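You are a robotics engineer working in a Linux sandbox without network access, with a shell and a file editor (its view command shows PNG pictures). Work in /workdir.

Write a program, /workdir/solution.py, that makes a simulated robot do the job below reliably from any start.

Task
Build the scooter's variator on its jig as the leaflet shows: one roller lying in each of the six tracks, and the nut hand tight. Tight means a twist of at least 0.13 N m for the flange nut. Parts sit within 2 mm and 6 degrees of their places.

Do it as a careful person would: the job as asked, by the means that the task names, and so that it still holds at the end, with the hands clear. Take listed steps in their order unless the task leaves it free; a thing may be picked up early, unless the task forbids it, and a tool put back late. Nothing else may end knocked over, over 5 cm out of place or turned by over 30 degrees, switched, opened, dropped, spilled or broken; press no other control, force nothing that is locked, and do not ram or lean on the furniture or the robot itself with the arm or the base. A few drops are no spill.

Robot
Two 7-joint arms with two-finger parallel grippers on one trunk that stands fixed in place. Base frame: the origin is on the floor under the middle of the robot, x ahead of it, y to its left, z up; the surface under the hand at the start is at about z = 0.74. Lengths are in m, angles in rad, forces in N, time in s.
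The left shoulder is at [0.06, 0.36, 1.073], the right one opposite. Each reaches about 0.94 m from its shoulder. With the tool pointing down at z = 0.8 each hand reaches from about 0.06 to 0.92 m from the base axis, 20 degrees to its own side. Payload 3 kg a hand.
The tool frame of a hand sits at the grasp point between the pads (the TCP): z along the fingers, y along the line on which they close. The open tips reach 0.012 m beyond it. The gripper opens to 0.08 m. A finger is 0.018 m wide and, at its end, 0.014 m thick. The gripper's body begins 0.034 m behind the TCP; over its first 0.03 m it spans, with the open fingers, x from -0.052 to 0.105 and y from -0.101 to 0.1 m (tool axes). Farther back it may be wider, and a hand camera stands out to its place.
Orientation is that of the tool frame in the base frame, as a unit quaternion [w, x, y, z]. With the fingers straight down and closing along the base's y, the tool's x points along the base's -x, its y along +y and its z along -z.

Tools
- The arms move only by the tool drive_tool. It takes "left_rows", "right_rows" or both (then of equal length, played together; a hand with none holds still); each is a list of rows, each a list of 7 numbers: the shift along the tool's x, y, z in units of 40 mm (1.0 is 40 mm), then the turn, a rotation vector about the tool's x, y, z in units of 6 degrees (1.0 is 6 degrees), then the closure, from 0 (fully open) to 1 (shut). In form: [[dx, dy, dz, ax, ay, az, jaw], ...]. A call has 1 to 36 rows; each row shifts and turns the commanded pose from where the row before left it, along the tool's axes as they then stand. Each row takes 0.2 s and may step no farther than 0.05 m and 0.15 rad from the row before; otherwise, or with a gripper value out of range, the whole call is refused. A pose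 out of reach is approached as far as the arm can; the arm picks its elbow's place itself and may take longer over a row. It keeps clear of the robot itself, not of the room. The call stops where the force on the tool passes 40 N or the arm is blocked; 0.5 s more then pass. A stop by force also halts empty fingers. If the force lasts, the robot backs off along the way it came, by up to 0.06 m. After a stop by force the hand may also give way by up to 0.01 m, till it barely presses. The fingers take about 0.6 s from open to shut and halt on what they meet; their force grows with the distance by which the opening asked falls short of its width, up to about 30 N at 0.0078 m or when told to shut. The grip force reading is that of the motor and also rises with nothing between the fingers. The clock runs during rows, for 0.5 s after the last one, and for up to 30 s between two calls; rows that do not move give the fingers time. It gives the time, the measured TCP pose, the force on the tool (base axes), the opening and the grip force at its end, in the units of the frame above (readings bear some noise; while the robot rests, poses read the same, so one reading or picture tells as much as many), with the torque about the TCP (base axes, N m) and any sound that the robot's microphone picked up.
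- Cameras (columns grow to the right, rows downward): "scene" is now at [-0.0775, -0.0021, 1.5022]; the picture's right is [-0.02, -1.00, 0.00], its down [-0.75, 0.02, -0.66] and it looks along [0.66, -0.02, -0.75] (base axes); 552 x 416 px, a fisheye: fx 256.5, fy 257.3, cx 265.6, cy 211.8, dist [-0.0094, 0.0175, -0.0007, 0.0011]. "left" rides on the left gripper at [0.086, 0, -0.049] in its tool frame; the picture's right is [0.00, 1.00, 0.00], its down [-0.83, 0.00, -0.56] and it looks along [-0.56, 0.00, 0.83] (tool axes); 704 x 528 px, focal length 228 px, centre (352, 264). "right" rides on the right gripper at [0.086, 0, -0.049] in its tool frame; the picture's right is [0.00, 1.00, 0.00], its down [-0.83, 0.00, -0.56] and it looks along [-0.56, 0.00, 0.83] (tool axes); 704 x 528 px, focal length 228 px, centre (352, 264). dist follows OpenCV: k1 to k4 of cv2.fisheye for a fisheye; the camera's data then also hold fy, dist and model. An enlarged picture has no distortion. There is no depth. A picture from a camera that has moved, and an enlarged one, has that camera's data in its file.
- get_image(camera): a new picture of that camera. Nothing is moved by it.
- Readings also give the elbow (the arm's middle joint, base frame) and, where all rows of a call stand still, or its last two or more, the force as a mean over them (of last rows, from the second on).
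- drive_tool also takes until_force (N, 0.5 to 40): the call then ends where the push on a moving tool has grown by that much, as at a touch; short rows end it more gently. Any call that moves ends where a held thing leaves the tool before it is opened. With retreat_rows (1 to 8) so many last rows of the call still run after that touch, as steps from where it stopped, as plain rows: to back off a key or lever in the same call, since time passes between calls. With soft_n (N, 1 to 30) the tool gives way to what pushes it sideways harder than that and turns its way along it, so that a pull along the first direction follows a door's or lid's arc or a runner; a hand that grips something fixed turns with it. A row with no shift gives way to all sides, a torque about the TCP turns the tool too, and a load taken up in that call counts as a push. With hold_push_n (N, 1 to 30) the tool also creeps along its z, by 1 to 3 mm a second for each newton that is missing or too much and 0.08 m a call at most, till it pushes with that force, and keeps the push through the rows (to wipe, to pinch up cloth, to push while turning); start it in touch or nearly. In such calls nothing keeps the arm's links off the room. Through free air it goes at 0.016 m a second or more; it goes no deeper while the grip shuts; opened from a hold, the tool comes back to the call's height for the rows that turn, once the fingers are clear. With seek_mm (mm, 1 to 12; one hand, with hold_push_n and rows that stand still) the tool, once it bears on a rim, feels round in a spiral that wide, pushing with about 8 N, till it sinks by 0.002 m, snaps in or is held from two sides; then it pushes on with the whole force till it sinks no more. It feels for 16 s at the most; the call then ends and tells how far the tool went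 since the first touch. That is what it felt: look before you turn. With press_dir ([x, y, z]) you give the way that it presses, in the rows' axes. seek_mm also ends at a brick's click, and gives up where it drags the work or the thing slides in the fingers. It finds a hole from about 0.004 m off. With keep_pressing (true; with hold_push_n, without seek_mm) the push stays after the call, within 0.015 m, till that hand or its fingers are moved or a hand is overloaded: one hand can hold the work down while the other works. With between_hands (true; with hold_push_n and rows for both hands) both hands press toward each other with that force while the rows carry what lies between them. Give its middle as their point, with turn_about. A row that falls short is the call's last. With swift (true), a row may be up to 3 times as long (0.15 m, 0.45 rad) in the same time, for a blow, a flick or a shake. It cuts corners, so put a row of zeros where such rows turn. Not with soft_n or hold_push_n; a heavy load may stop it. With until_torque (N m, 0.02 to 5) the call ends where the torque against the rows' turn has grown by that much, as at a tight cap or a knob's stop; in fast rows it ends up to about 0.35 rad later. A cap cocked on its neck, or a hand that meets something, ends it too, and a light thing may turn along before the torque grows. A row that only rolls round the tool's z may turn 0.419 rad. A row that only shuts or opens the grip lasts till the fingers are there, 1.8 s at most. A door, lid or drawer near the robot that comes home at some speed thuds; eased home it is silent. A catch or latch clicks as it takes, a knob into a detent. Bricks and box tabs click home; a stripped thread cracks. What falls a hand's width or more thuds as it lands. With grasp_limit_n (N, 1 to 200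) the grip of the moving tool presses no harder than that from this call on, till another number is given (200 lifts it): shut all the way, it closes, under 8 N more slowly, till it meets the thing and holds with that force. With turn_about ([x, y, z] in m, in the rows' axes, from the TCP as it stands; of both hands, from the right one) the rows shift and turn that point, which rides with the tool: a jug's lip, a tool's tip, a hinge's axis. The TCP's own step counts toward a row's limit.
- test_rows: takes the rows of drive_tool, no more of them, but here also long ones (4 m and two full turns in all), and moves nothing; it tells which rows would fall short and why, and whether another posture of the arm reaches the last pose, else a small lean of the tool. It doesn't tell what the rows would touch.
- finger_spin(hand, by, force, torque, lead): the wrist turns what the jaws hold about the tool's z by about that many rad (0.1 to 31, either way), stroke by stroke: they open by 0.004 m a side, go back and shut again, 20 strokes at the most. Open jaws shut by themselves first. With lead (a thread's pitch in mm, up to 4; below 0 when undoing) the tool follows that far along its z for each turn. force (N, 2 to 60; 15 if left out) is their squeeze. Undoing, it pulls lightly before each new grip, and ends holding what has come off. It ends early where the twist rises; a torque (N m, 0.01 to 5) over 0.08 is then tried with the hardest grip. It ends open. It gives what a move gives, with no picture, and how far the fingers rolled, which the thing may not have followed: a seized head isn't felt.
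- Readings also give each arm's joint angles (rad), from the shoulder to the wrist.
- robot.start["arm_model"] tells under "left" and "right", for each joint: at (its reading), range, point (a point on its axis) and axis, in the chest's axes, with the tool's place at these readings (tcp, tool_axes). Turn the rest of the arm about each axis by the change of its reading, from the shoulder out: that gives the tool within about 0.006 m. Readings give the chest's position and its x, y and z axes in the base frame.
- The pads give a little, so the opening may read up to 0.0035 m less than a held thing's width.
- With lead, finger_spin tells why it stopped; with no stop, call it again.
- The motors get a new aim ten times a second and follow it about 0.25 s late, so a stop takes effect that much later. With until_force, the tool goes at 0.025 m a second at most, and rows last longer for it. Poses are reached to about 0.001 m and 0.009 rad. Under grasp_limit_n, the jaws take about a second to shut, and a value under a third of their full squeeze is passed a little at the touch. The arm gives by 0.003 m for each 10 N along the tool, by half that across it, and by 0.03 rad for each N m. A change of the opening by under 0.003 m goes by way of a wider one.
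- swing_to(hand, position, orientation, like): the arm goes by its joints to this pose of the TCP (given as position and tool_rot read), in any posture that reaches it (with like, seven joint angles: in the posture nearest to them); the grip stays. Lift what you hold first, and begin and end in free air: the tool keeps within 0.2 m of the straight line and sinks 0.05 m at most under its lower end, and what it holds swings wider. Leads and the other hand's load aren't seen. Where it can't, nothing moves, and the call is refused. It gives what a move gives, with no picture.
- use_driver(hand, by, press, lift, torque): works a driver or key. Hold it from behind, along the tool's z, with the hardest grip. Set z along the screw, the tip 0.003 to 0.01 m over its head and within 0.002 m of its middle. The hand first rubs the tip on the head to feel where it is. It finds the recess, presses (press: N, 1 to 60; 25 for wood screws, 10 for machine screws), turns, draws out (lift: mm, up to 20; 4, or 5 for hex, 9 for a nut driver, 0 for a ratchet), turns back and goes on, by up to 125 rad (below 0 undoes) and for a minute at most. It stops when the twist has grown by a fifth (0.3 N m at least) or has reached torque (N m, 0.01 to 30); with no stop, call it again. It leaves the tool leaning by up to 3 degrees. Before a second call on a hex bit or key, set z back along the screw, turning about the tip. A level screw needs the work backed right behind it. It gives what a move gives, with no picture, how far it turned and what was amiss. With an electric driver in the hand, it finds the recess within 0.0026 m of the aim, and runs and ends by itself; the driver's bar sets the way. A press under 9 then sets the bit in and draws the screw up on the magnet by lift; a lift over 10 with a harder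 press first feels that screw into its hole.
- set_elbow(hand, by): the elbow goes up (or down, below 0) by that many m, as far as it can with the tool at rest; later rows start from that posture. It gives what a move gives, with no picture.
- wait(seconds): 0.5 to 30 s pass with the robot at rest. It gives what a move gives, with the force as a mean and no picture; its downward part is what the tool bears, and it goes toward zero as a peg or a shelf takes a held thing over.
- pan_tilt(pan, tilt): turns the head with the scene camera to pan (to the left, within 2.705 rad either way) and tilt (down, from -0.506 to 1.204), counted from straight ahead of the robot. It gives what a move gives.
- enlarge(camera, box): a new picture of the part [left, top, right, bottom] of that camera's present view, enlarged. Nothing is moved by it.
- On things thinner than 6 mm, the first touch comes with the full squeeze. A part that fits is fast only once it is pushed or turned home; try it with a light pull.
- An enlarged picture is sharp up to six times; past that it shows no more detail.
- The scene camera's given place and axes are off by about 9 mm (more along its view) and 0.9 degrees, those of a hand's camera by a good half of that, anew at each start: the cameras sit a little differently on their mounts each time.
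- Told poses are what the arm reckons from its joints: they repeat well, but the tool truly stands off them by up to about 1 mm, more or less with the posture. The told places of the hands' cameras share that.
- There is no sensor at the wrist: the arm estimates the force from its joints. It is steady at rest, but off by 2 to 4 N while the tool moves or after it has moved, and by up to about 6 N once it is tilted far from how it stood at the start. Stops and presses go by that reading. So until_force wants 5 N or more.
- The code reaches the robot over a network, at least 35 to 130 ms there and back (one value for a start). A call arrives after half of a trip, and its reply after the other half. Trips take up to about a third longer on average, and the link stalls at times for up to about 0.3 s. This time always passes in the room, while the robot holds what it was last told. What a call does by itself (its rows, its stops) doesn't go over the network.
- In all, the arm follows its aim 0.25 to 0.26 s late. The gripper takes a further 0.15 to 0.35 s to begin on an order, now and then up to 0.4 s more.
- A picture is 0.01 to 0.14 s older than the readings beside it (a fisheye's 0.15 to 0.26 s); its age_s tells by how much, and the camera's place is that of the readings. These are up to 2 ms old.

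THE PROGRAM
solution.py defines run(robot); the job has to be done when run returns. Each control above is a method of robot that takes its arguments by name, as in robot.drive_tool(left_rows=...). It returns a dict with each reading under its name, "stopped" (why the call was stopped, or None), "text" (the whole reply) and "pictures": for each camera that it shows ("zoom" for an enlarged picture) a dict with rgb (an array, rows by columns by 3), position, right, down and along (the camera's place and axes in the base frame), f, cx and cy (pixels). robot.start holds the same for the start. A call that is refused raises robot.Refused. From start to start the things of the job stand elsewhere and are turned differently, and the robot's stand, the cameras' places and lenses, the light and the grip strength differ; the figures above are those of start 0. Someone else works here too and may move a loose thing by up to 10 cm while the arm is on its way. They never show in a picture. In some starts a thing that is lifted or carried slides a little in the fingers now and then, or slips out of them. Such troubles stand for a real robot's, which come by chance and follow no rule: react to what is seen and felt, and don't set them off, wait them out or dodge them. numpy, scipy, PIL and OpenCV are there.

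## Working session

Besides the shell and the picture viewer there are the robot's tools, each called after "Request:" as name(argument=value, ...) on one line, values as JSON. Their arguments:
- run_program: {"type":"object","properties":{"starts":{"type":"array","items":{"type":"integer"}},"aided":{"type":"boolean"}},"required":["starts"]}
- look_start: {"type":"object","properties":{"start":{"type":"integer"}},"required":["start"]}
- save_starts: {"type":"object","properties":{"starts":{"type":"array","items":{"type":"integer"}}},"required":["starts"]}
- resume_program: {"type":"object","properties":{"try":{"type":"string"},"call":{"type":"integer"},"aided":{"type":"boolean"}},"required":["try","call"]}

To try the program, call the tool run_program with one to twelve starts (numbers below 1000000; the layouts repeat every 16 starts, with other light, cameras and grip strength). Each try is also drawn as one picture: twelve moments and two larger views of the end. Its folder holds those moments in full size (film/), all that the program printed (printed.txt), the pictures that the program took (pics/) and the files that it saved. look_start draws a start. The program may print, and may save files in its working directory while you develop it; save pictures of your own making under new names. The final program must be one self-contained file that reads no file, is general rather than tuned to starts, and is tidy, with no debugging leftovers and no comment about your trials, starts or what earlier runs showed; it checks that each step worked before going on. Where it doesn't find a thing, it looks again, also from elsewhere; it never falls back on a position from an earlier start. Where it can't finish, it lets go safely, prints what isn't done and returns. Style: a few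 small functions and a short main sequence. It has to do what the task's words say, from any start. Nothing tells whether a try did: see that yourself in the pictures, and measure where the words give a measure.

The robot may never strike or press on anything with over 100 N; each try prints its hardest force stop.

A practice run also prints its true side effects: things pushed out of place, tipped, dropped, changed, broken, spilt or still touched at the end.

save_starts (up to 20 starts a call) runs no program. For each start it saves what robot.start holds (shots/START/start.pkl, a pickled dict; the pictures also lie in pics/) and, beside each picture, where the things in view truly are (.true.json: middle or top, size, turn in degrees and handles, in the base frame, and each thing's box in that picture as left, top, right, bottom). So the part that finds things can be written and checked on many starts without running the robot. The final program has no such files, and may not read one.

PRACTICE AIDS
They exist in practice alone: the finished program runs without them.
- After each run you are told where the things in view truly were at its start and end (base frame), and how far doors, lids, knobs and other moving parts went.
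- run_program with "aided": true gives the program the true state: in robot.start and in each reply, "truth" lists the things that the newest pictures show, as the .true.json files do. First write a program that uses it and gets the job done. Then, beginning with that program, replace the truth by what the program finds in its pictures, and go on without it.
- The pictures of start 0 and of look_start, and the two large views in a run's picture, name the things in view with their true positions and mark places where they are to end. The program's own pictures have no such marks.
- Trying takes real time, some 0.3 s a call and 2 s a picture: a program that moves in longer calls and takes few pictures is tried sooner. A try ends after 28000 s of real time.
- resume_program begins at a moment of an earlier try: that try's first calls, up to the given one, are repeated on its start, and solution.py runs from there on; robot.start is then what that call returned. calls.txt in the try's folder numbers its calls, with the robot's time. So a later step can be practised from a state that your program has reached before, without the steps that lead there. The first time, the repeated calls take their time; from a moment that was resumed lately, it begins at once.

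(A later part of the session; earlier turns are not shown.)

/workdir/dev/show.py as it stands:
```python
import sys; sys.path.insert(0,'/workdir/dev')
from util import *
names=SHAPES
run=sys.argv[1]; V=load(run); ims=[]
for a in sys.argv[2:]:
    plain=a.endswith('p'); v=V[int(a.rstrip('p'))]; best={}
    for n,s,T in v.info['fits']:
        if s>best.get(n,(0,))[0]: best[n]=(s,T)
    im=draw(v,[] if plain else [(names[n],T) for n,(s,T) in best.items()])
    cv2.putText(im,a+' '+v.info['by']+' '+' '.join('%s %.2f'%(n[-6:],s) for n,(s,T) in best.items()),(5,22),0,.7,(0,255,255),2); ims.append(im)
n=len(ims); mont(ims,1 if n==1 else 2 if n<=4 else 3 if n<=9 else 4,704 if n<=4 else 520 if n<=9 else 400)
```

```bash
cd /workdir && grep -n -E "PICK|CHOOSE|PRINT|SHOVE|TURNED|inspect |STATE|held" runs/044_start165/log.txt | sed -n '12,90p' | cut -c1-230
```

```text
133: 129.8 c79   PICK steel sleeve left cost 0.63 w 20 lean 0 tip -0 -> lean 0 tip -0 goal [715.02 -10.1  796.  ] ax[0. 0. 1.] yaw -42.8 held [ 0.   0.  17.5] gz 70.0
144: 139.0 c85     held True [-0.6   0.18 17.53] change [-0.58  0.18  0.23] [-0.23 -0.33 -0.22]
154: 149.1 c91   STATE 2
155: 149.1 c91   CHOOSE cpu 0.03 ('left', np.float64(3.6), array([565.33, 455.95, 753.45]), False)
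157: 154.0 c93     look 39 left inspect [565.33 455.95 753.45] 70.00
158: 154.0 c93   inspect sliding sheave 0.86 [565.67 456.05 740.33] ax[-0. -0.  1.] yaw 73.6 moved [ 0.33  0.09 -0.12]
159: 154.0 c93   PICK sliding sheave left cost 3.65 w 27 lean 0 tip -0 -> lean 0 tip -0 goal [715.02 -10.1  792.  ] ax[0. 0. 1.] yaw -57.8 held [ 0.   0.  18.2] gz 65.0
170: 165.4 c99     held True [ 0.5   0.03 17.7 ] change [0.16 0.03 0.1 ] [0.09 0.22 0.1 ]
181: 175.1 c105  STATE 3
182: 175.1 c105  CHOOSE cpu 2.94 ('left', np.float64(4.2), array([617.66, -20.33, 747.98]), False)
184: 182.6 c107    look 42 left inspect [617.66 -20.33 747.98] 33.00
185: 182.6 c107  inspect roller 0.78 [615.27 -26.09 748.29] ax[0.44 0.9  0.  ] yaw 64.0 moved [0.45 0.08 0.32]
186: 182.6 c107  PICK roller left cost 4.21 w 13 lean 0 tip -0 -> lean 15 tip 15 goal [692.48 -16.86 811.96] ax[ 0.53 -0.85  0.  ] yaw 32.2 held [-12.2   0.   13.6] gz 72.0
197: 195.5 c113    held True [-12.14   0.25  13.94] change [0.   0.25 0.2 ] [-0.16 -0.03 -0.35]
214: 204.1 c120  STATE 4
215: 204.1 c120  CHOOSE cpu 2.63 ('right', np.float64(4.8), array([ 506.96, -226.08,  747.99]), False)
216: 213.1 c121      l retire<park<inspect 24 [ 521.1  480.3 1099.3] err [ 1.08  0.33 -0.66] 0.2 gap 44.7 F [ 0.8  0.1 -0.2] Mz 0.13 st 0.00 q -25 -7 64 -9 13 -15 m-15  
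218: 218.7 c124    look 46 right inspect [ 506.96 -226.08  747.99] 33.00
219: 218.7 c124  inspect roller 0.55 [ 507.75 -232.95  748.24] ax[-0.13  0.99 -0.01] yaw -82.7 moved [-0.03 -0.43  0.17]
220: 218.7 c124  PICK roller right cost 4.80 w 13 lean 15 tip 15 -> lean 15 tip 15 goal [733.1  -27.07 812.27] ax[0.47 0.89 0.  ] yaw 152.3 held [-12.2   0.   13.6] gz 72.3
231: 229.6 c130    held True [-12.67  -0.14  14.35] change [ 0.   -0.14  0.45] [0.67 0.02 0.69]
253: 242.4 c137  STATE 5
254: 242.4 c137  CHOOSE cpu 1.33 ('right', np.float64(5.8), array([ 548.21, -372.7 ,  759.94]), False)
256: 252.4 c139    look 50 right inspect [ 548.21 -372.7   759.94] 33.00
257: 252.4 c139  inspect roller 0.63 [ 543.37 -377.04  759.99] ax[0.74 0.67 0.  ] yaw 42.0 moved [-0.    0.01  0.07]
258: 252.4 c139  PICK roller right cost 5.75 w 13 lean 15 tip 15 -> lean 15 tip 15 goal [721.45  13.52 812.02] ax[-1.   -0.04 -0.  ] yaw -87.8 held [-12.2   0.   13.6] gz 72.0
269: 266.4 c145    held True [-11.75  -0.2   14.01] change [ 0.   -0.2   0.33] [ 0.52 -0.02  0.68]
296: 275.1 c152  STATE 6
297: 275.1 c152  CHOOSE cpu 16.94 ('right', np.float64(14.6), array([ 647.72, -348.03,  759.94]), True)
299: 298.7 c154    look 54 right inspect [ 647.72 -348.03  759.94] 33.00
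300: 298.7 c154  inspect roller 0.67 [ 647.58 -355.79  759.96] ax[0.05 1.   0.  ] yaw 86.9 moved [ 0.21 -1.27  0.02]
301: 298.7 c154  PICK roller right cost 0.47 w 13 lean 0 tip -0 -> lean 0 tip -0 goal [574.97  -2.05 748.5 ] ax[0. 1. 0.] yaw 180.0 held [ 4.5  0.  14.5] gz 8.5
306: 305.4 c158  PRINT Setback: the fingers missed the roller.
335: 317.4 c166  STATE 7
336: 317.4 c166  CHOOSE cpu 0.28 ('right', np.float64(6.8), array([ 677.44, -260.96,  759.88]), False)
338: 325.8 c168    look 59 right inspect [ 677.44 -260.96  759.88] 33.00
339: 325.8 c168  inspect roller 0.68 [ 673.31 -266.5   760.5 ] ax[ 0.62  0.79 -0.04] yaw -128.2 moved [-0.11 -0.45  0.38]
340: 325.8 c168  PICK roller right cost 7.39 w 13 lean 2 tip -0 -> lean 15 tip -15 goal [723.27 -32.86 811.81] ax[-1.   -0.04 -0.  ] yaw -87.6 held [12.2  0.  13.6] gz 71.8
351: 338.9 c174    held True [12.63 -0.13 14.  ] change [ 0.   -0.13  0.16] [-2.1  -0.01 -0.91]
383: 348.3 c181  STATE 8
384: 348.3 c181  CHOOSE cpu 6.00 ('right', np.float64(18.1), array([ 709.6 , -421.68,  760.  ]), True)
386: 360.9 c183    look 63 right inspect [ 709.6  -421.68  760.  ] 33.00
387: 360.9 c183  inspect roller 0.66 [ 709.96 -428.59  760.12] ax[-0.12  0.99  0.01] yaw 96.8 moved [-0.42 -0.45  0.19]
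388: 360.9 c183  PICK roller right cost 3.31 w 13 lean 1 tip -0 -> lean 0 tip -0 goal [574.97  -2.05 748.5 ] ax[0. 1. 0.] yaw 180.0 held [-12.2   0.   13.6] gz 8.5
399: 371.8 c189    held True [-11.56  -0.01  13.82] change [ 0.   -0.01 -0.05] [-0.09 -0.04 -0.65]
403: 376.9 c192  STATE 9
404: 376.9 c192  CHOOSE cpu 0.24 ('left', np.float64(11.0), array([574.97,   4.45, 748.  ]), False)
405: 381.8 c193      r retire<park<inspect 20 [ 521.3 -479.7 1100.5] err [1.3  0.3  0.46] 0.3 gap 18.7 F [ 0.3 -0.1 -2.6] Mz 0.00 st 0.00 q -3 -1 64 -14 -11 -14 m-15  
407: 387.9 c196    look 65 left inspect [574.97   4.45 748.  ] 33.00
408: 387.9 c196  inspect roller 0.70 [575.29  -2.15 748.02] ax[0.01 1.   0.  ] yaw 89.4 moved [ 0.38 -0.1   0.04]
409: 387.9 c196  PICK roller left cost 11.03 w 13 lean 0 tip -0 -> lean 20 tip 20 goal [738.12  -3.03 811.81] ax[-0.53  0.85 -0.  ] yaw -148.2 held [-12.2   0.   13.6] gz 71.8
420: 397.5 c202    held True [-11.97   0.16  12.79] change [ 0.    0.16 -0.51] [-0.05 -0.04  0.36]
466: 434.3 c219  TURNED -45.00 now 17.68
468: 434.3 c219  STATE 10
469: 434.3 c219  CHOOSE cpu 0.20 None
471: 438.5 c221    look 70 right inspect [ 749.25 -216.    748.  ] 33.00
472: 438.5 c221  inspect roller 0.63 [ 753.03 -222.12  748.42] ax[-0.45  0.89  0.  ] yaw 116.6 moved [ 0.87 -0.31  0.45]
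473: 438.5 c221  STATE 11
474: 438.5 c221  CHOOSE cpu 0.20 None
475: 438.5 c221  SHOVE 9.40 10.24 [69.28 40.    0.  ] lean 45 tip 45
484: 469.2 c228  STATE 12
485: 469.2 c228  CHOOSE cpu 3.91 ('right', np.float64(27.9), array([ 756.29, -213.85,  748.03]), True)
487: 479.2 c230    look 73 right inspect [ 756.29 -213.85  748.03] 33.00
488: 479.2 c230  inspect roller 0.62 [ 759.32 -219.9   748.29] ax[-0.35  0.94  0.01] yaw 110.7 moved [0.74 0.04 0.3 ]
489: 479.2 c230  PICK roller right cost 16.53 w 17.00 lean 21 tip 15 -> lean 13 tip 13 goal [578.22  -1.18 748.5 ] ax[-0.5   0.87  0.  ] yaw 30.0 held [-0. -0. 14.] gz 8.5
494: 489.1 c234  PRINT Setback: the fingers missed the roller.
531: 505.0 c241  STATE 13
532: 505.0 c241  CHOOSE cpu 3.92 ('right', np.float64(27.2), array([ 756.63, -214.08,  748.02]), True)
534: 512.9 c243    look 77 right inspect [ 756.63 -214.08  748.02] 33.00
535: 512.9 c243  inspect roller 0.60 [ 758.54 -220.32  748.31] ax[-0.18  0.98 -0.01] yaw -79.5 moved [0.73 0.15 0.23]
536: 512.9 c243  PICK roller right cost 17.40 w 17.00 lean 21 tip 15 -> lean 15 tip 15 goal [578.32 -31.18 748.5 ] ax[-0.5   0.87 -0.  ] yaw 30.0 held [ 0.  0. 14.] gz 8.5
541: 523.2 c247  PRINT Setback: the fingers missed the roller.
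578: 539.0 c254  STATE 14
579: 539.0 c254  CHOOSE cpu 3.56 ('right', np.float64(29.1), array([ 757.48, -213.85,  747.99]), True)
581: 546.6 c256    look 81 right inspect [ 757.48 -213.85  747.99] 33.00
582: 546.6 c256  inspect roller 0.59 [ 759.17 -220.43  748.38] ax[-0.18  0.98 -0.  ] yaw -79.5 moved [ 0.5  -0.2   0.38]
583: 546.6 c256  PICK roller right cost 18.02 w 17.00 lean 21 tip 15 -> lean 19 tip 19 goal [578.32 -31.18 748.5 ] ax[-0.5   0.87 -0.  ] yaw 30.0 held [-0. -0. 14.] gz 8.5
586: 552.6 c258  PRINT Setback: the right hand was stopped: out of reach.
624: 574.4 c267  STATE 15
```

```bash
cd /workdir && grep -n -E "PICK roller|PRINT|held|fit regard.*roller|look.*regard" runs/044_start170/log.txt | awk '/PICK roller/{p=1} p' | head -75 | cut -c1-200
```

```text
206: 233.7 c123  PICK roller right cost 3.72 w 13 lean 0 tip -0 -> lean 15 tip 15 goal [797.15 -93.7  811.71] ax[-0.47 -0.88 -0.  ] yaw -27.9 held [-12.2   0.   13.6] gz 71.7
212: 247.4 c129    look 46 right regard [793.78 -98.99 834.13] 16.40
213: 247.4 c129    fit regard 46 roller 0.47 [796.23 -92.9  833.94] ax[-0.47 -0.88 -0.  ] yaw -28.0
214: 247.4 c129    fit regard 46 roller 0.49 [796.31 -93.   834.08] ax[-0.47 -0.89  0.  ] yaw -27.7
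215: 247.4 c129    fit regard 46 roller 0.54 [795.68 -92.74 833.4 ] ax[-0.46 -0.89  0.  ] yaw -27.6
216: 247.4 c129    fit regard 46 roller 0.50 [796.17 -92.86 833.85] ax[-0.47 -0.88  0.  ] yaw -28.0
217: 247.4 c129    held True [-11.9    0.07  13.45] change [ 0.    0.07 -0.46] [-0.04 -0.01 -0.38]
239: 264.4 c138  PICK roller right cost 5.41 w 13 lean 3 tip -0 -> lean 15 tip -15 goal [ 797.85 -128.21  811.89] ax[-0.53  0.85 -0.  ] yaw -148.1 held [12.2  0.  13.6] gz 71.9
245: 274.5 c144    look 50 right regard [ 793.92 -121.92  834.22] 16.40
246: 274.5 c144    fit regard 50 roller 0.50 [ 797.45 -127.44  834.28] ax[-0.52  0.85 -0.03] yaw -148.2
247: 274.5 c144    fit regard 50 roller 0.48 [ 797.31 -127.54  834.39] ax[-0.52  0.85 -0.03] yaw -148.2
248: 274.5 c144    fit regard 50 roller 0.47 [ 797.73 -127.23  834.11] ax[-0.52  0.85 -0.03] yaw -147.9
249: 274.5 c144    fit regard 50 roller 0.49 [ 797.26 -127.55  834.36] ax[-0.52  0.85 -0.03] yaw -148.3
250: 274.5 c144    held True [12.36 -0.03 13.41] change [ 0.   -0.03  0.08] [ 1.62 -0.03  0.59]
287: 321.8 c162  PICK roller right cost 4.99 w 13 lean 0 tip -0 -> lean 15 tip 15 goal [803.97 -88.97 811.83] ax[-0.74 -0.67 -0.  ] yaw -47.8 held [-12.2   0.   13.6] gz 71.8
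293: 337.1 c169    look 55 right regard [798.35 -93.65 833.51] 16.40
294: 337.1 c169    fit regard 55 roller 0.44 [803.81 -89.91 834.32] ax[-0.74 -0.67 -0.  ] yaw -47.9
295: 337.1 c169    fit regard 55 roller 0.44 [804.07 -90.21 834.74] ax[-0.74 -0.67  0.  ] yaw -47.7
296: 337.1 c169    fit regard 55 roller 0.47 [802.31 -88.16 832.21] ax[-0.74 -0.67 -0.01] yaw -48.2
297: 337.1 c169    fit regard 55 roller 0.44 [803.81 -89.91 834.32] ax[-0.74 -0.67 -0.  ] yaw -47.9
298: 337.1 c169    held True [-12.14  -0.15  13.64] change [ 0.   -0.15 -0.17] [ 0.48 -0.    0.37]
340: 375.1 c187  PICK roller right cost 7.63 w 13 lean 30 tip 30 -> lean 15 tip 15 goal [806.58 -86.99 811.75] ax[-0.8 -0.6 -0. ] yaw -53.0 held [-12.2   0.   13.6] gz 71.7
346: 392.5 c194    look 60 right regard [801.25 -90.76 833.45] 16.40
347: 392.5 c194    fit regard 60 roller 0.48 [806.04 -86.21 832.47] ax[-0.8  -0.6  -0.01] yaw -53.3
348: 392.5 c194    fit regard 60 roller 0.46 [807.13 -87.52 834.07] ax[-0.8  -0.6  -0.02] yaw -53.5
349: 392.5 c194    fit regard 60 roller 0.52 [805.72 -85.83 832.02] ax[-0.8  -0.6  -0.01] yaw -53.0
350: 392.5 c194    fit regard 60 roller 0.46 [806.32 -86.46 832.84] ax[-0.8  -0.59 -0.02] yaw -53.7
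351: 392.5 c194    held True [-11.73  -0.06  13.39] change [ 0.   -0.06  0.07] [ 0.3  -0.01 -0.2 ]
399: 447.4 c214  PICK roller left cost 23.13 w 17.00 lean 45 tip 45 -> lean 27 tip -27 goal [671.98 -55.9  747.88] ax[0.48 0.82 0.31] yaw 100.9 held [ 0. -0. 12.] gz 9.9
405: 459.0 c220    look 65 left regard [675.22 -50.84 774.75] 16.40
406: 459.0 c220    fit regard 65 roller 0.79 [672.03 -56.51 772.74] ax[0.47 0.83 0.29] yaw 102.5
407: 459.0 c220    fit regard 65 roller 0.27 [672.65 -55.28 775.3 ] ax[0.48 0.82 0.31] yaw 101.2
408: 459.0 c220    fit regard 65 roller 0.80 [672.01 -56.54 772.74] ax[0.47 0.83 0.29] yaw 102.4
409: 459.0 c220    fit regard 65 roller 0.79 [672.03 -56.51 772.74] ax[0.47 0.83 0.29] yaw 102.5
410: 459.0 c220    held True [-0.06  0.03 11.5 ] change [0.   0.03 0.11] [-0.15 -0.71  0.02]
420: 476.5 c227  PICK roller right cost 5.57 w 13 lean 0 tip -0 -> lean 15 tip 15 goal [807.51 -87.59 811.89] ax[-0.82 -0.57 -0.  ] yaw -55.6 held [-12.2   0.   13.6] gz 71.9
426: 490.2 c233    look 67 right regard [802.2  -91.49 833.63] 16.40
427: 490.2 c233    fit regard 67 roller 0.49 [808.05 -87.96 832.95] ax[-0.84 -0.54 -0.03] yaw -57.4
428: 490.2 c233    fit regard 67 roller 0.43 [808.9  -89.07 834.25] ax[-0.84 -0.55 -0.01] yaw -57.1
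429: 490.2 c233    fit regard 67 roller 0.49 [807.44 -87.26 832.12] ax[-0.83 -0.55 -0.03] yaw -56.9
430: 490.2 c233    fit regard 67 roller 0.48 [808.57 -88.89 833.99] ax[-0.83 -0.56 -0.01] yaw -56.3
431: 490.2 c233    held True [-11.92  -0.31  13.32] change [ 0.   -0.31  0.88] [0.86 0.02 1.58]
499: 550.2 c259  PICK roller right cost 13.43 w 16 lean 20 tip -20 -> lean 52 tip 52 goal [680.43 -53.64 747.88] ax[-0.82  0.48  0.31] yaw 150.0 held [-3.21  0.   11.04] gz 9.9
505: 573.9 c267    look 75 right regard [675.72 -49.51 774.51] 16.40
506: 573.9 c267    fit regard 75 roller 0.50 [681.5  -52.72 772.3 ] ax[-0.82  0.48  0.31] yaw 150.2
507: 573.9 c267    fit regard 75 roller 0.51 [681.54 -52.71 772.55] ax[-0.83  0.47  0.31] yaw 150.3
508: 573.9 c267    fit regard 75 roller 0.51 [681.48 -52.74 772.16] ax[-0.82  0.48  0.31] yaw 150.2
509: 573.9 c267    fit regard 75 roller 0.50 [681.5  -52.72 772.31] ax[-0.82  0.47  0.31] yaw 150.2
510: 573.9 c267    held True [-3.18 -0.13 11.84] change [ 0.   -0.13  0.53] [ 0.24  0.03 -0.09]
519: 584.4 c272  PICK roller right cost 6.47 w 13 lean 1 tip -0 -> lean 15 tip 15 goal [809.56 -86.84 811.89] ax[-0.86 -0.5  -0.  ] yaw -59.8 held [-12.2   0.   13.6] gz 71.9
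525: 594.9 c278    look 77 right regard [804.05 -89.86 833.53] 16.40
526: 594.9 c278    fit regard 77 roller 0.46 [809.19 -85.63 832.92] ax[-0.86 -0.51 -0.  ] yaw -59.2
527: 594.9 c278    fit regard 77 roller 0.45 [809.86 -86.82 834.19] ax[-0.86 -0.51 -0.01] yaw -59.7
528: 594.9 c278    fit regard 77 roller 0.44 [809.13 -85.56 832.77] ax[-0.86 -0.51 -0.  ] yaw -59.3
529: 594.9 c278    fit regard 77 roller 0.58 [812.6 -91.8 833.7] ax[-0.87 -0.49  0.01] yaw -60.7
530: 594.9 c278    held True [-11.72   0.13  18.14] change [0.   0.13 5.3 ] [-0.75  0.01  0.67]
531: 594.9 c278  PRINT Setback: the roller has shifted in the fingers.
533: 600.1 c280    look 78 right regard [674.73 -65.75 773.59] 16.40
534: 600.1 c280    fit regard 78 roller 0.17 [677.39 -71.83 773.8 ] ax[-0.52  0.85  0.01] yaw -148.5
535: 600.1 c280    fit regard 78 roller 0.54 [679.02 -70.94 778.72] ax[-0.53  0.85 -0.01] yaw -148.1
536: 600.1 c280    fit regard 78 roller 0.13 [678.53 -71.06 772.16] ax[-0.52  0.85 -0.01] yaw -148.6
537: 600.1 c280    fit regard 78 roller 0.30 [685.19 -67.5  773.56] ax[-0.53  0.85 -0.01] yaw -147.8
538: 600.1 c280    held True [-11.72  -0.11  12.51] change [ 0.   -0.24 -5.63] [ 0.51 -0.03 -1.41]
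583: 639.1 c294  PICK roller right cost 5.95 w 13 lean 0 tip -0 -> lean 15 tip 15 goal [809.48 -86.75 812.04] ax[-0.86 -0.5  -0.  ] yaw -59.8 held [-12.2   0.   13.6] gz 72.0
589: 650.2 c300    look 83 right regard [804.21 -89.7  833.77] 16.40
590: 650.2 c300    fit regard 83 roller 0.43 [809.85 -86.18 832.86] ax[-0.86 -0.5  -0.02] yaw -60.0
591: 650.2 c300    fit regard 83 roller 0.43 [810.53 -87.27 833.88] ax[-0.87 -0.49 -0.01] yaw -60.7
592: 650.2 c300    fit regard 83 roller 0.47 [809.72 -86.02 832.53] ax[-0.87 -0.5  -0.01] yaw -60.1
593: 650.2 c300    fit regard 83 roller 0.46 [810.48 -87.28 833.83] ax[-0.87 -0.5  -0.01] yaw -60.4
594: 650.2 c300    held True [-12.05  -0.12  14.35] change [ 0.   -0.12  0.62] [ 0.27 -0.02  0.23]
645: 667.9 c313  PICK ramp plate right cost 6.74 w 25.60 lean 20 tip 20 -> lean 20 tip 20 goal [ 815.2  -110.26  818.  ] ax[0. 0. 1.] yaw 149.9 held [-1.51  0.   11.65] gz 84.4
651: 676.8 c319    look 88 right regard [ 815.36 -110.17  855.76] 43.70
656: 676.8 c319    held True [-1.38 -0.03 11.34] change [-0.2  -0.03 -0.38] [ 0.3   0.43 -0.59]
660: 681.1 c323    look 89 right regard [ 815.49 -110.36  836.73] 43.70
665: 681.1 c323    held True [-1.26 -0.06 11.22] change [ 0.12 -0.02 -0.12] [-0.07 -0.68 -0.02]
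```

```bash
cd /workdir && export OMP_NUM_THREADS=1 && python3 dev/show.py 044_start170 77 77p 83 78 && cp /tmp/m.png /tmp/a.png && python3 dev/show.py 044_start165 54 70 73 73p 77 81 && sed -n '296,312p;475,496p;536,545p;583,590p' runs/044_start165/log.txt | cut -c1-260
```

```text
 275.1 c152  STATE 6
 275.1 c152  CHOOSE cpu 16.94 ('right', np.float64(14.6), array([ 647.72, -348.03,  759.94]), True)
 298.7 c153      r travel<inspect<fetch 23 [ 660.2 -353.9  833.5] err [-0.1   0.02  0.22] 0.2 gap 19.7 F [ 1.3 -0.8 -2. ] Mz -0.05 st 0.00 q 11 -1 35 -5 -11 30 m-11  
 298.7 c154    look 54 right inspect [ 647.72 -348.03  759.94] 33.00
 298.7 c154  inspect roller 0.67 [ 647.58 -355.79  759.96] ax[0.05 1.   0.  ] yaw 86.9 moved [ 0.21 -1.27  0.02]
 298.7 c154  PICK roller right cost 0.47 w 13 lean 0 tip -0 -> lean 0 tip -0 goal [574.97  -2.05 748.5 ] ax[0. 1. 0.] yaw 180.0 held [ 4.5  0.  14.5] gz 8.5
 300.8 c155      r travel<pick<pick 5 [ 653.1 -350.2  809.9] err [ 0.68 -0.6   0.4 ] 0.2 gap 19.7 F [-1.2 -1.6 -1.7] Mz -0.11 st 0.00 q 6 -5 32 8 -5 31 m4  
 303.0 c156      r feel<pick<pick 8 [ 652.6 -349.7  773.9] err [ 0.18 -0.14 -0.6 ] 0.2 gap 19.7 F [-0.4 -2.3 -2.2] Mz -0.17 st 0.07 q 5 -6 28 8 -4 36 m4  
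 304.2 c157      r set_gap<pick<pick 1 [ 652.  -350.   774.7] err [-0.42 -0.44  0.2 ] 0.3 gap 0.0 F [ 1.1 -1.7 -2.2] Mz -0.13 st 0.10 q 5 -6 28 8 -4 36 m4  
 305.4 c158      r set_gap<pick<pick 1 [ 652.  -350.   774.6] err [-0.42 -0.44  0.1 ] 0.3 gap 20.0 F [ 0.7 -1.7 -2.3] Mz -0.14 st 0.10 q 5 -6 28 8 -4 36 m4  
 305.4 c158  PRINT Setback: the fingers missed the roller.
 306.4 c159      r set_gap<let_go<clear_hands 1 [ 652.  -350.   774.6] err [0. 0. 0.] 0.0 gap 26.9 F [ 0.3 -1.6 -2.4] Mz -0.15 st 0.10 q 5 -6 28 8 -4 36 m4  
 307.8 c160      r let_go<clear_hands<recover 4 [ 651.9 -350.2  819.3] err [-0.1 -0.2 -0.3] 0.1 gap 26.9 F [ 1.3 -1.6 -2.1] Mz -0.10 st 0.00 q 6 -5 32 7 -5 30 m4  
 310.6 c161      r travel<scan<recover 7 [ 627.1 -351.5  968. ] err [0.87 1.22 0.17] 0.3 gap 79.8 F [ 0.1  0.  -2.3] Mz -0.20 st 0.00 q 7 -2 63 2 -6 15 m1  
 310.6 c162    look 55 right scan [ 640.91 -285.34  740.  ] 220
 310.6 c162    fit find_board 55 board 0.87 [ 639.45 -285.14  739.58] ax[0. 0. 1.] yaw 0.2
 310.6 c163    look 56 right scan [ 576.12 -350.45  740.  ] 125
 438.5 c221  SHOVE 9.40 10.24 [69.28 40.    0.  ] lean 45 tip 45
 451.8 c222      r travel<shove<fetch 11 [ 723.2 -221.2  799.2] err [-0.44 -0.14  0.35] 0.3 gap 0.0 F [-3.2 -1.5 -4.2] Mz 0.17 st 0.47 q -3 -62 49 -53 23 45 m-51  
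 454.0 c223      r feel<shove<fetch 8 [ 723.2 -221.   768.9] err [-0.44  0.06  0.05] 0.3 gap 0.0 F [-1.4 -1.8 -3.3] Mz 0.18 st 0.49 q -4 -63 48 -51 23 49 m-49  
 460.0 c224      r shove<fetch<build_in 27 [ 793.3 -180.8  768.7] err [ 0.37  0.26 -0.15] 0.3 gap 0.0 F [-1.5 -1.  -4. ] Mz 0.12 st 0.39 q -1 -56 55 -61 22 62 m-61  
 461.6 c225      r move<shove<fetch 5 [ 790.4 -182.   808.4] err [ 0.07  0.56 -0.45] 0.3 gap 0.0 F [-2.2 -0.2 -3.9] Mz 0.09 st 0.38 q -1 -56 56 -63 22 56 m-62  
 469.2 c226      r travel<scan<find 35 [ 626.3 -178.4  967.7] err [ 0.63  0.63 -0.13] 0.2 gap 79.8 F [ 2.   0.3 -0.7] Mz 0.11 st 0.00 q 2 3 64 16 15 19 m15  
 469.2 c227    look 71 right scan [ 575.56 -176.76  740.  ] 125
 469.2 c228    look 72 right scan [ 725.56 -176.28  740.  ] 125
 469.2 c228  scan -166.21 cpu 0.28 [('roller', 0.53, 756, -214, 748)]
 469.2 c228  STATE 12
 469.2 c228  CHOOSE cpu 3.91 ('right', np.float64(27.9), array([ 756.29, -213.85,  748.03]), True)
 479.2 c229      r travel<inspect<fetch 21 [ 743.4 -150.5  824.8] err [-0.01  0.04 -0.77] 0.3 gap 24.2 F [-1.4  0.9 -2.9] Mz -0.07 st 0.05 q 6 -34 60 -60 18 51 m-62  
 479.2 c230    look 73 right inspect [ 756.29 -213.85  748.03] 33.00
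 479.2 c230  inspect roller 0.62 [ 759.32 -219.9   748.29] ax[-0.35  0.94  0.01] yaw 110.7 moved [0.74 0.04 0.3 ]
 479.2 c230  PICK roller right cost 16.53 w 17.00 lean 21 tip 15 -> lean 13 tip 13 goal [578.22  -1.18 748.5 ] ax[-0.5   0.87  0.  ] yaw 30.0 held [-0. -0. 14.] gz 8.5
 484.4 c231      r travel<pick<pick 21 [ 768.2 -208.1  795.3] err [-0.01 -0.28 -0.01] 0.2 gap 24.2 F [-0.9 -1.  -2.4] Mz -0.13 st 0.63 q 8 -22 77 -79 11 64 m-81  
 486.5 c232      r feel<pick<pick 7 [ 760.  -208.9  761.7] err [0.38 0.6  0.28] 0.2 gap 24.2 F [ 1.9 -0.1 -2.1] Mz -0.05 st 0.55 q 8 -23 73 -78 11 66 m-80  
 487.5 c233      r set_gap<pick<pick 1 [ 761.7 -206.3  767.5] err [2.08 3.2  6.08] 0.4 gap 0.0 F [0.5 3.8 7.5] Mz 0.06 st 0.56 q 8 -23 73 -78 11 65 m-80  
 489.1 c234      r set_gap<pick<pick 1 [ 761.6 -206.1  767.7] err [1.98 3.4  6.28] 0.5 gap 24.0 F [ 0.1 -0.2 -1.3] Mz -0.03 st 0.55 q 8 -23 73 -78 11 65 m-80  
 489.1 c234  PRINT Setback: the fingers missed the roller.
 490.1 c235      r set_gap<let_go<clear_hands 1 [ 761.6 -206.1  767.7] err [0. 0. 0.] 0.0 gap 31.0 F [ 0.5 -0.4 -1. ] Mz -0.03 st 0.55 q 8 -23 73 -78 11 65 m-80  
 491.5 c236      r let_go<clear_hands<recover 4 [ 760.4 -208.6  806.7] err [-1.2 -2.5 -6. ] 0.4 gap 31.0 F [-0.9  1.2 -2.9] Mz 0.07 st 0.48 q 8 -22 76 -78 11 61 m-81  
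 512.9 c243  PICK roller right cost 17.40 w 17.00 lean 21 tip 15 -> lean 15 tip 15 goal [578.32 -31.18 748.5 ] ax[-0.5   0.87 -0.  ] yaw 30.0 held [ 0.  0. 14.] gz 8.5
 518.2 c244      r travel<pick<pick 21 [ 768.3 -207.7  795.3] err [-0.23  0.24  0.06] 0.2 gap 23.8 F [ 0.7 -0.3 -1.5] Mz 0.05 st 0.63 q 8 -22 77 -79 11 64 m-81  
 520.4 c245      r feel<pick<pick 8 [ 760.1 -209.6  761.4] err [0.15 0.01 0.05] 0.2 gap 23.8 F [-0.1  0.6 -1.8] Mz 0.00 st 0.55 q 8 -23 73 -77 11 66 m-80  
 521.6 c246      r set_gap<pick<pick 1 [ 761.7 -207.2  767. ] err [1.75 2.41 5.65] 0.5 gap 0.0 F [0.4 2.8 7.6] Mz -0.03 st 0.55 q 8 -23 73 -78 11 65 m-81  
 523.2 c247      r set_gap<pick<pick 1 [ 761.9 -207.   767.2] err [1.95 2.61 5.85] 0.5 gap 24.0 F [ 0.5  0.4 -3.3] Mz -0.07 st 0.56 q 8 -23 73 -78 11 65 m-81  
 523.2 c247  PRINT Setback: the fingers missed the roller.
 524.2 c248      r set_gap<let_go<clear_hands 1 [ 761.9 -207.   767.2] err [0. 0. 0.] 0.0 gap 31.0 F [ 0.7  0.3 -3.5] Mz -0.07 st 0.56 q 8 -23 73 -78 11 65 m-81  
 525.7 c249      r let_go<clear_hands<recover 4 [ 760.  -209.2  806.1] err [-1.9 -2.2 -6.1] 0.7 gap 31.0 F [-0.4  0.7 -4. ] Mz 0.04 st 0.49 q 9 -22 76 -78 10 61 m-82  
 532.7 c250      r travel<scan<recover 32 [ 625.8 -208.9  967.6] err [ 0.03  0.82 -0.23] 0.3 gap 80.0 F [ 2.  -1.  -0.9] Mz -0.12 st 0.00 q 1 2 63 13 13 18 m13  
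 532.7 c251    look 78 right scan [ 575.66 -207.45  740.  ] 125
 546.6 c256  PICK roller right cost 18.02 w 17.00 lean 21 tip 15 -> lean 19 tip 19 goal [578.32 -31.18 748.5 ] ax[-0.5   0.87 -0.  ] yaw 30.0 held [-0. -0. 14.] gz 8.5
 551.6 c257      r travel<pick<pick 20 [ 767.8 -205.3  805.3] err [0.57 0.06 9.94] 0.9 gap 25.3 F [-7.3 -3.5 11.5] Mz -0.09 st 0.38 q 9 -28 71 -89 11 60 m-92  
 552.6 c258      r travel<pick<pick 2 [ 768.1 -205.1  805.1] err [0.87 0.26 9.74] 0.4 gap 26.0 F [-8.1 -5.3 27.7] Mz -0.14 st 0.36 q 9 -28 71 -89 11 60 m-92  
 552.6 c258  PRINT Setback: the right hand was stopped: out of reach.
 554.6 c259      r set_gap<let_go<clear_hands 1 [ 768.2 -204.3  803. ] err [ 0.1  0.8 -2.1] 0.4 gap 33.0 F [ 0.3  0.1 -3. ] Mz 0.06 st 0.39 q 9 -28 71 -89 11 60 m-92  
 556.0 c260      r let_go<clear_hands<recover 4 [ 766.7 -206.3  831.6] err [ -1.4  -1.2 -18.5] 1.0 gap 33.0 F [ 0.  -0.5 -2.8] Mz -0.09 st 0.28 q 10 -27 72 -90 10 56 m-93  
 563.1 c261      r retire<clear_hands<recover 32 [ 521.  -481.8 1099.2] err [ 1.   -1.8  -0.84] 0.3 gap 33.0 F [-2.4 -0.2 -2.5] Mz -0.17 st 0.00 q -5 -1 64 -14 -10 -14 m-15  
 567.9 c263      r travel<scan<recover 12 [ 627.4 -208.4  967.4] err [ 1.64 -0.58 -0.43] 0.5 gap 79.6 F [ 0.5 -2.  -1.6] Mz 0.01 st 0.00 q 14 -2 63 17 2 19 m13  
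```

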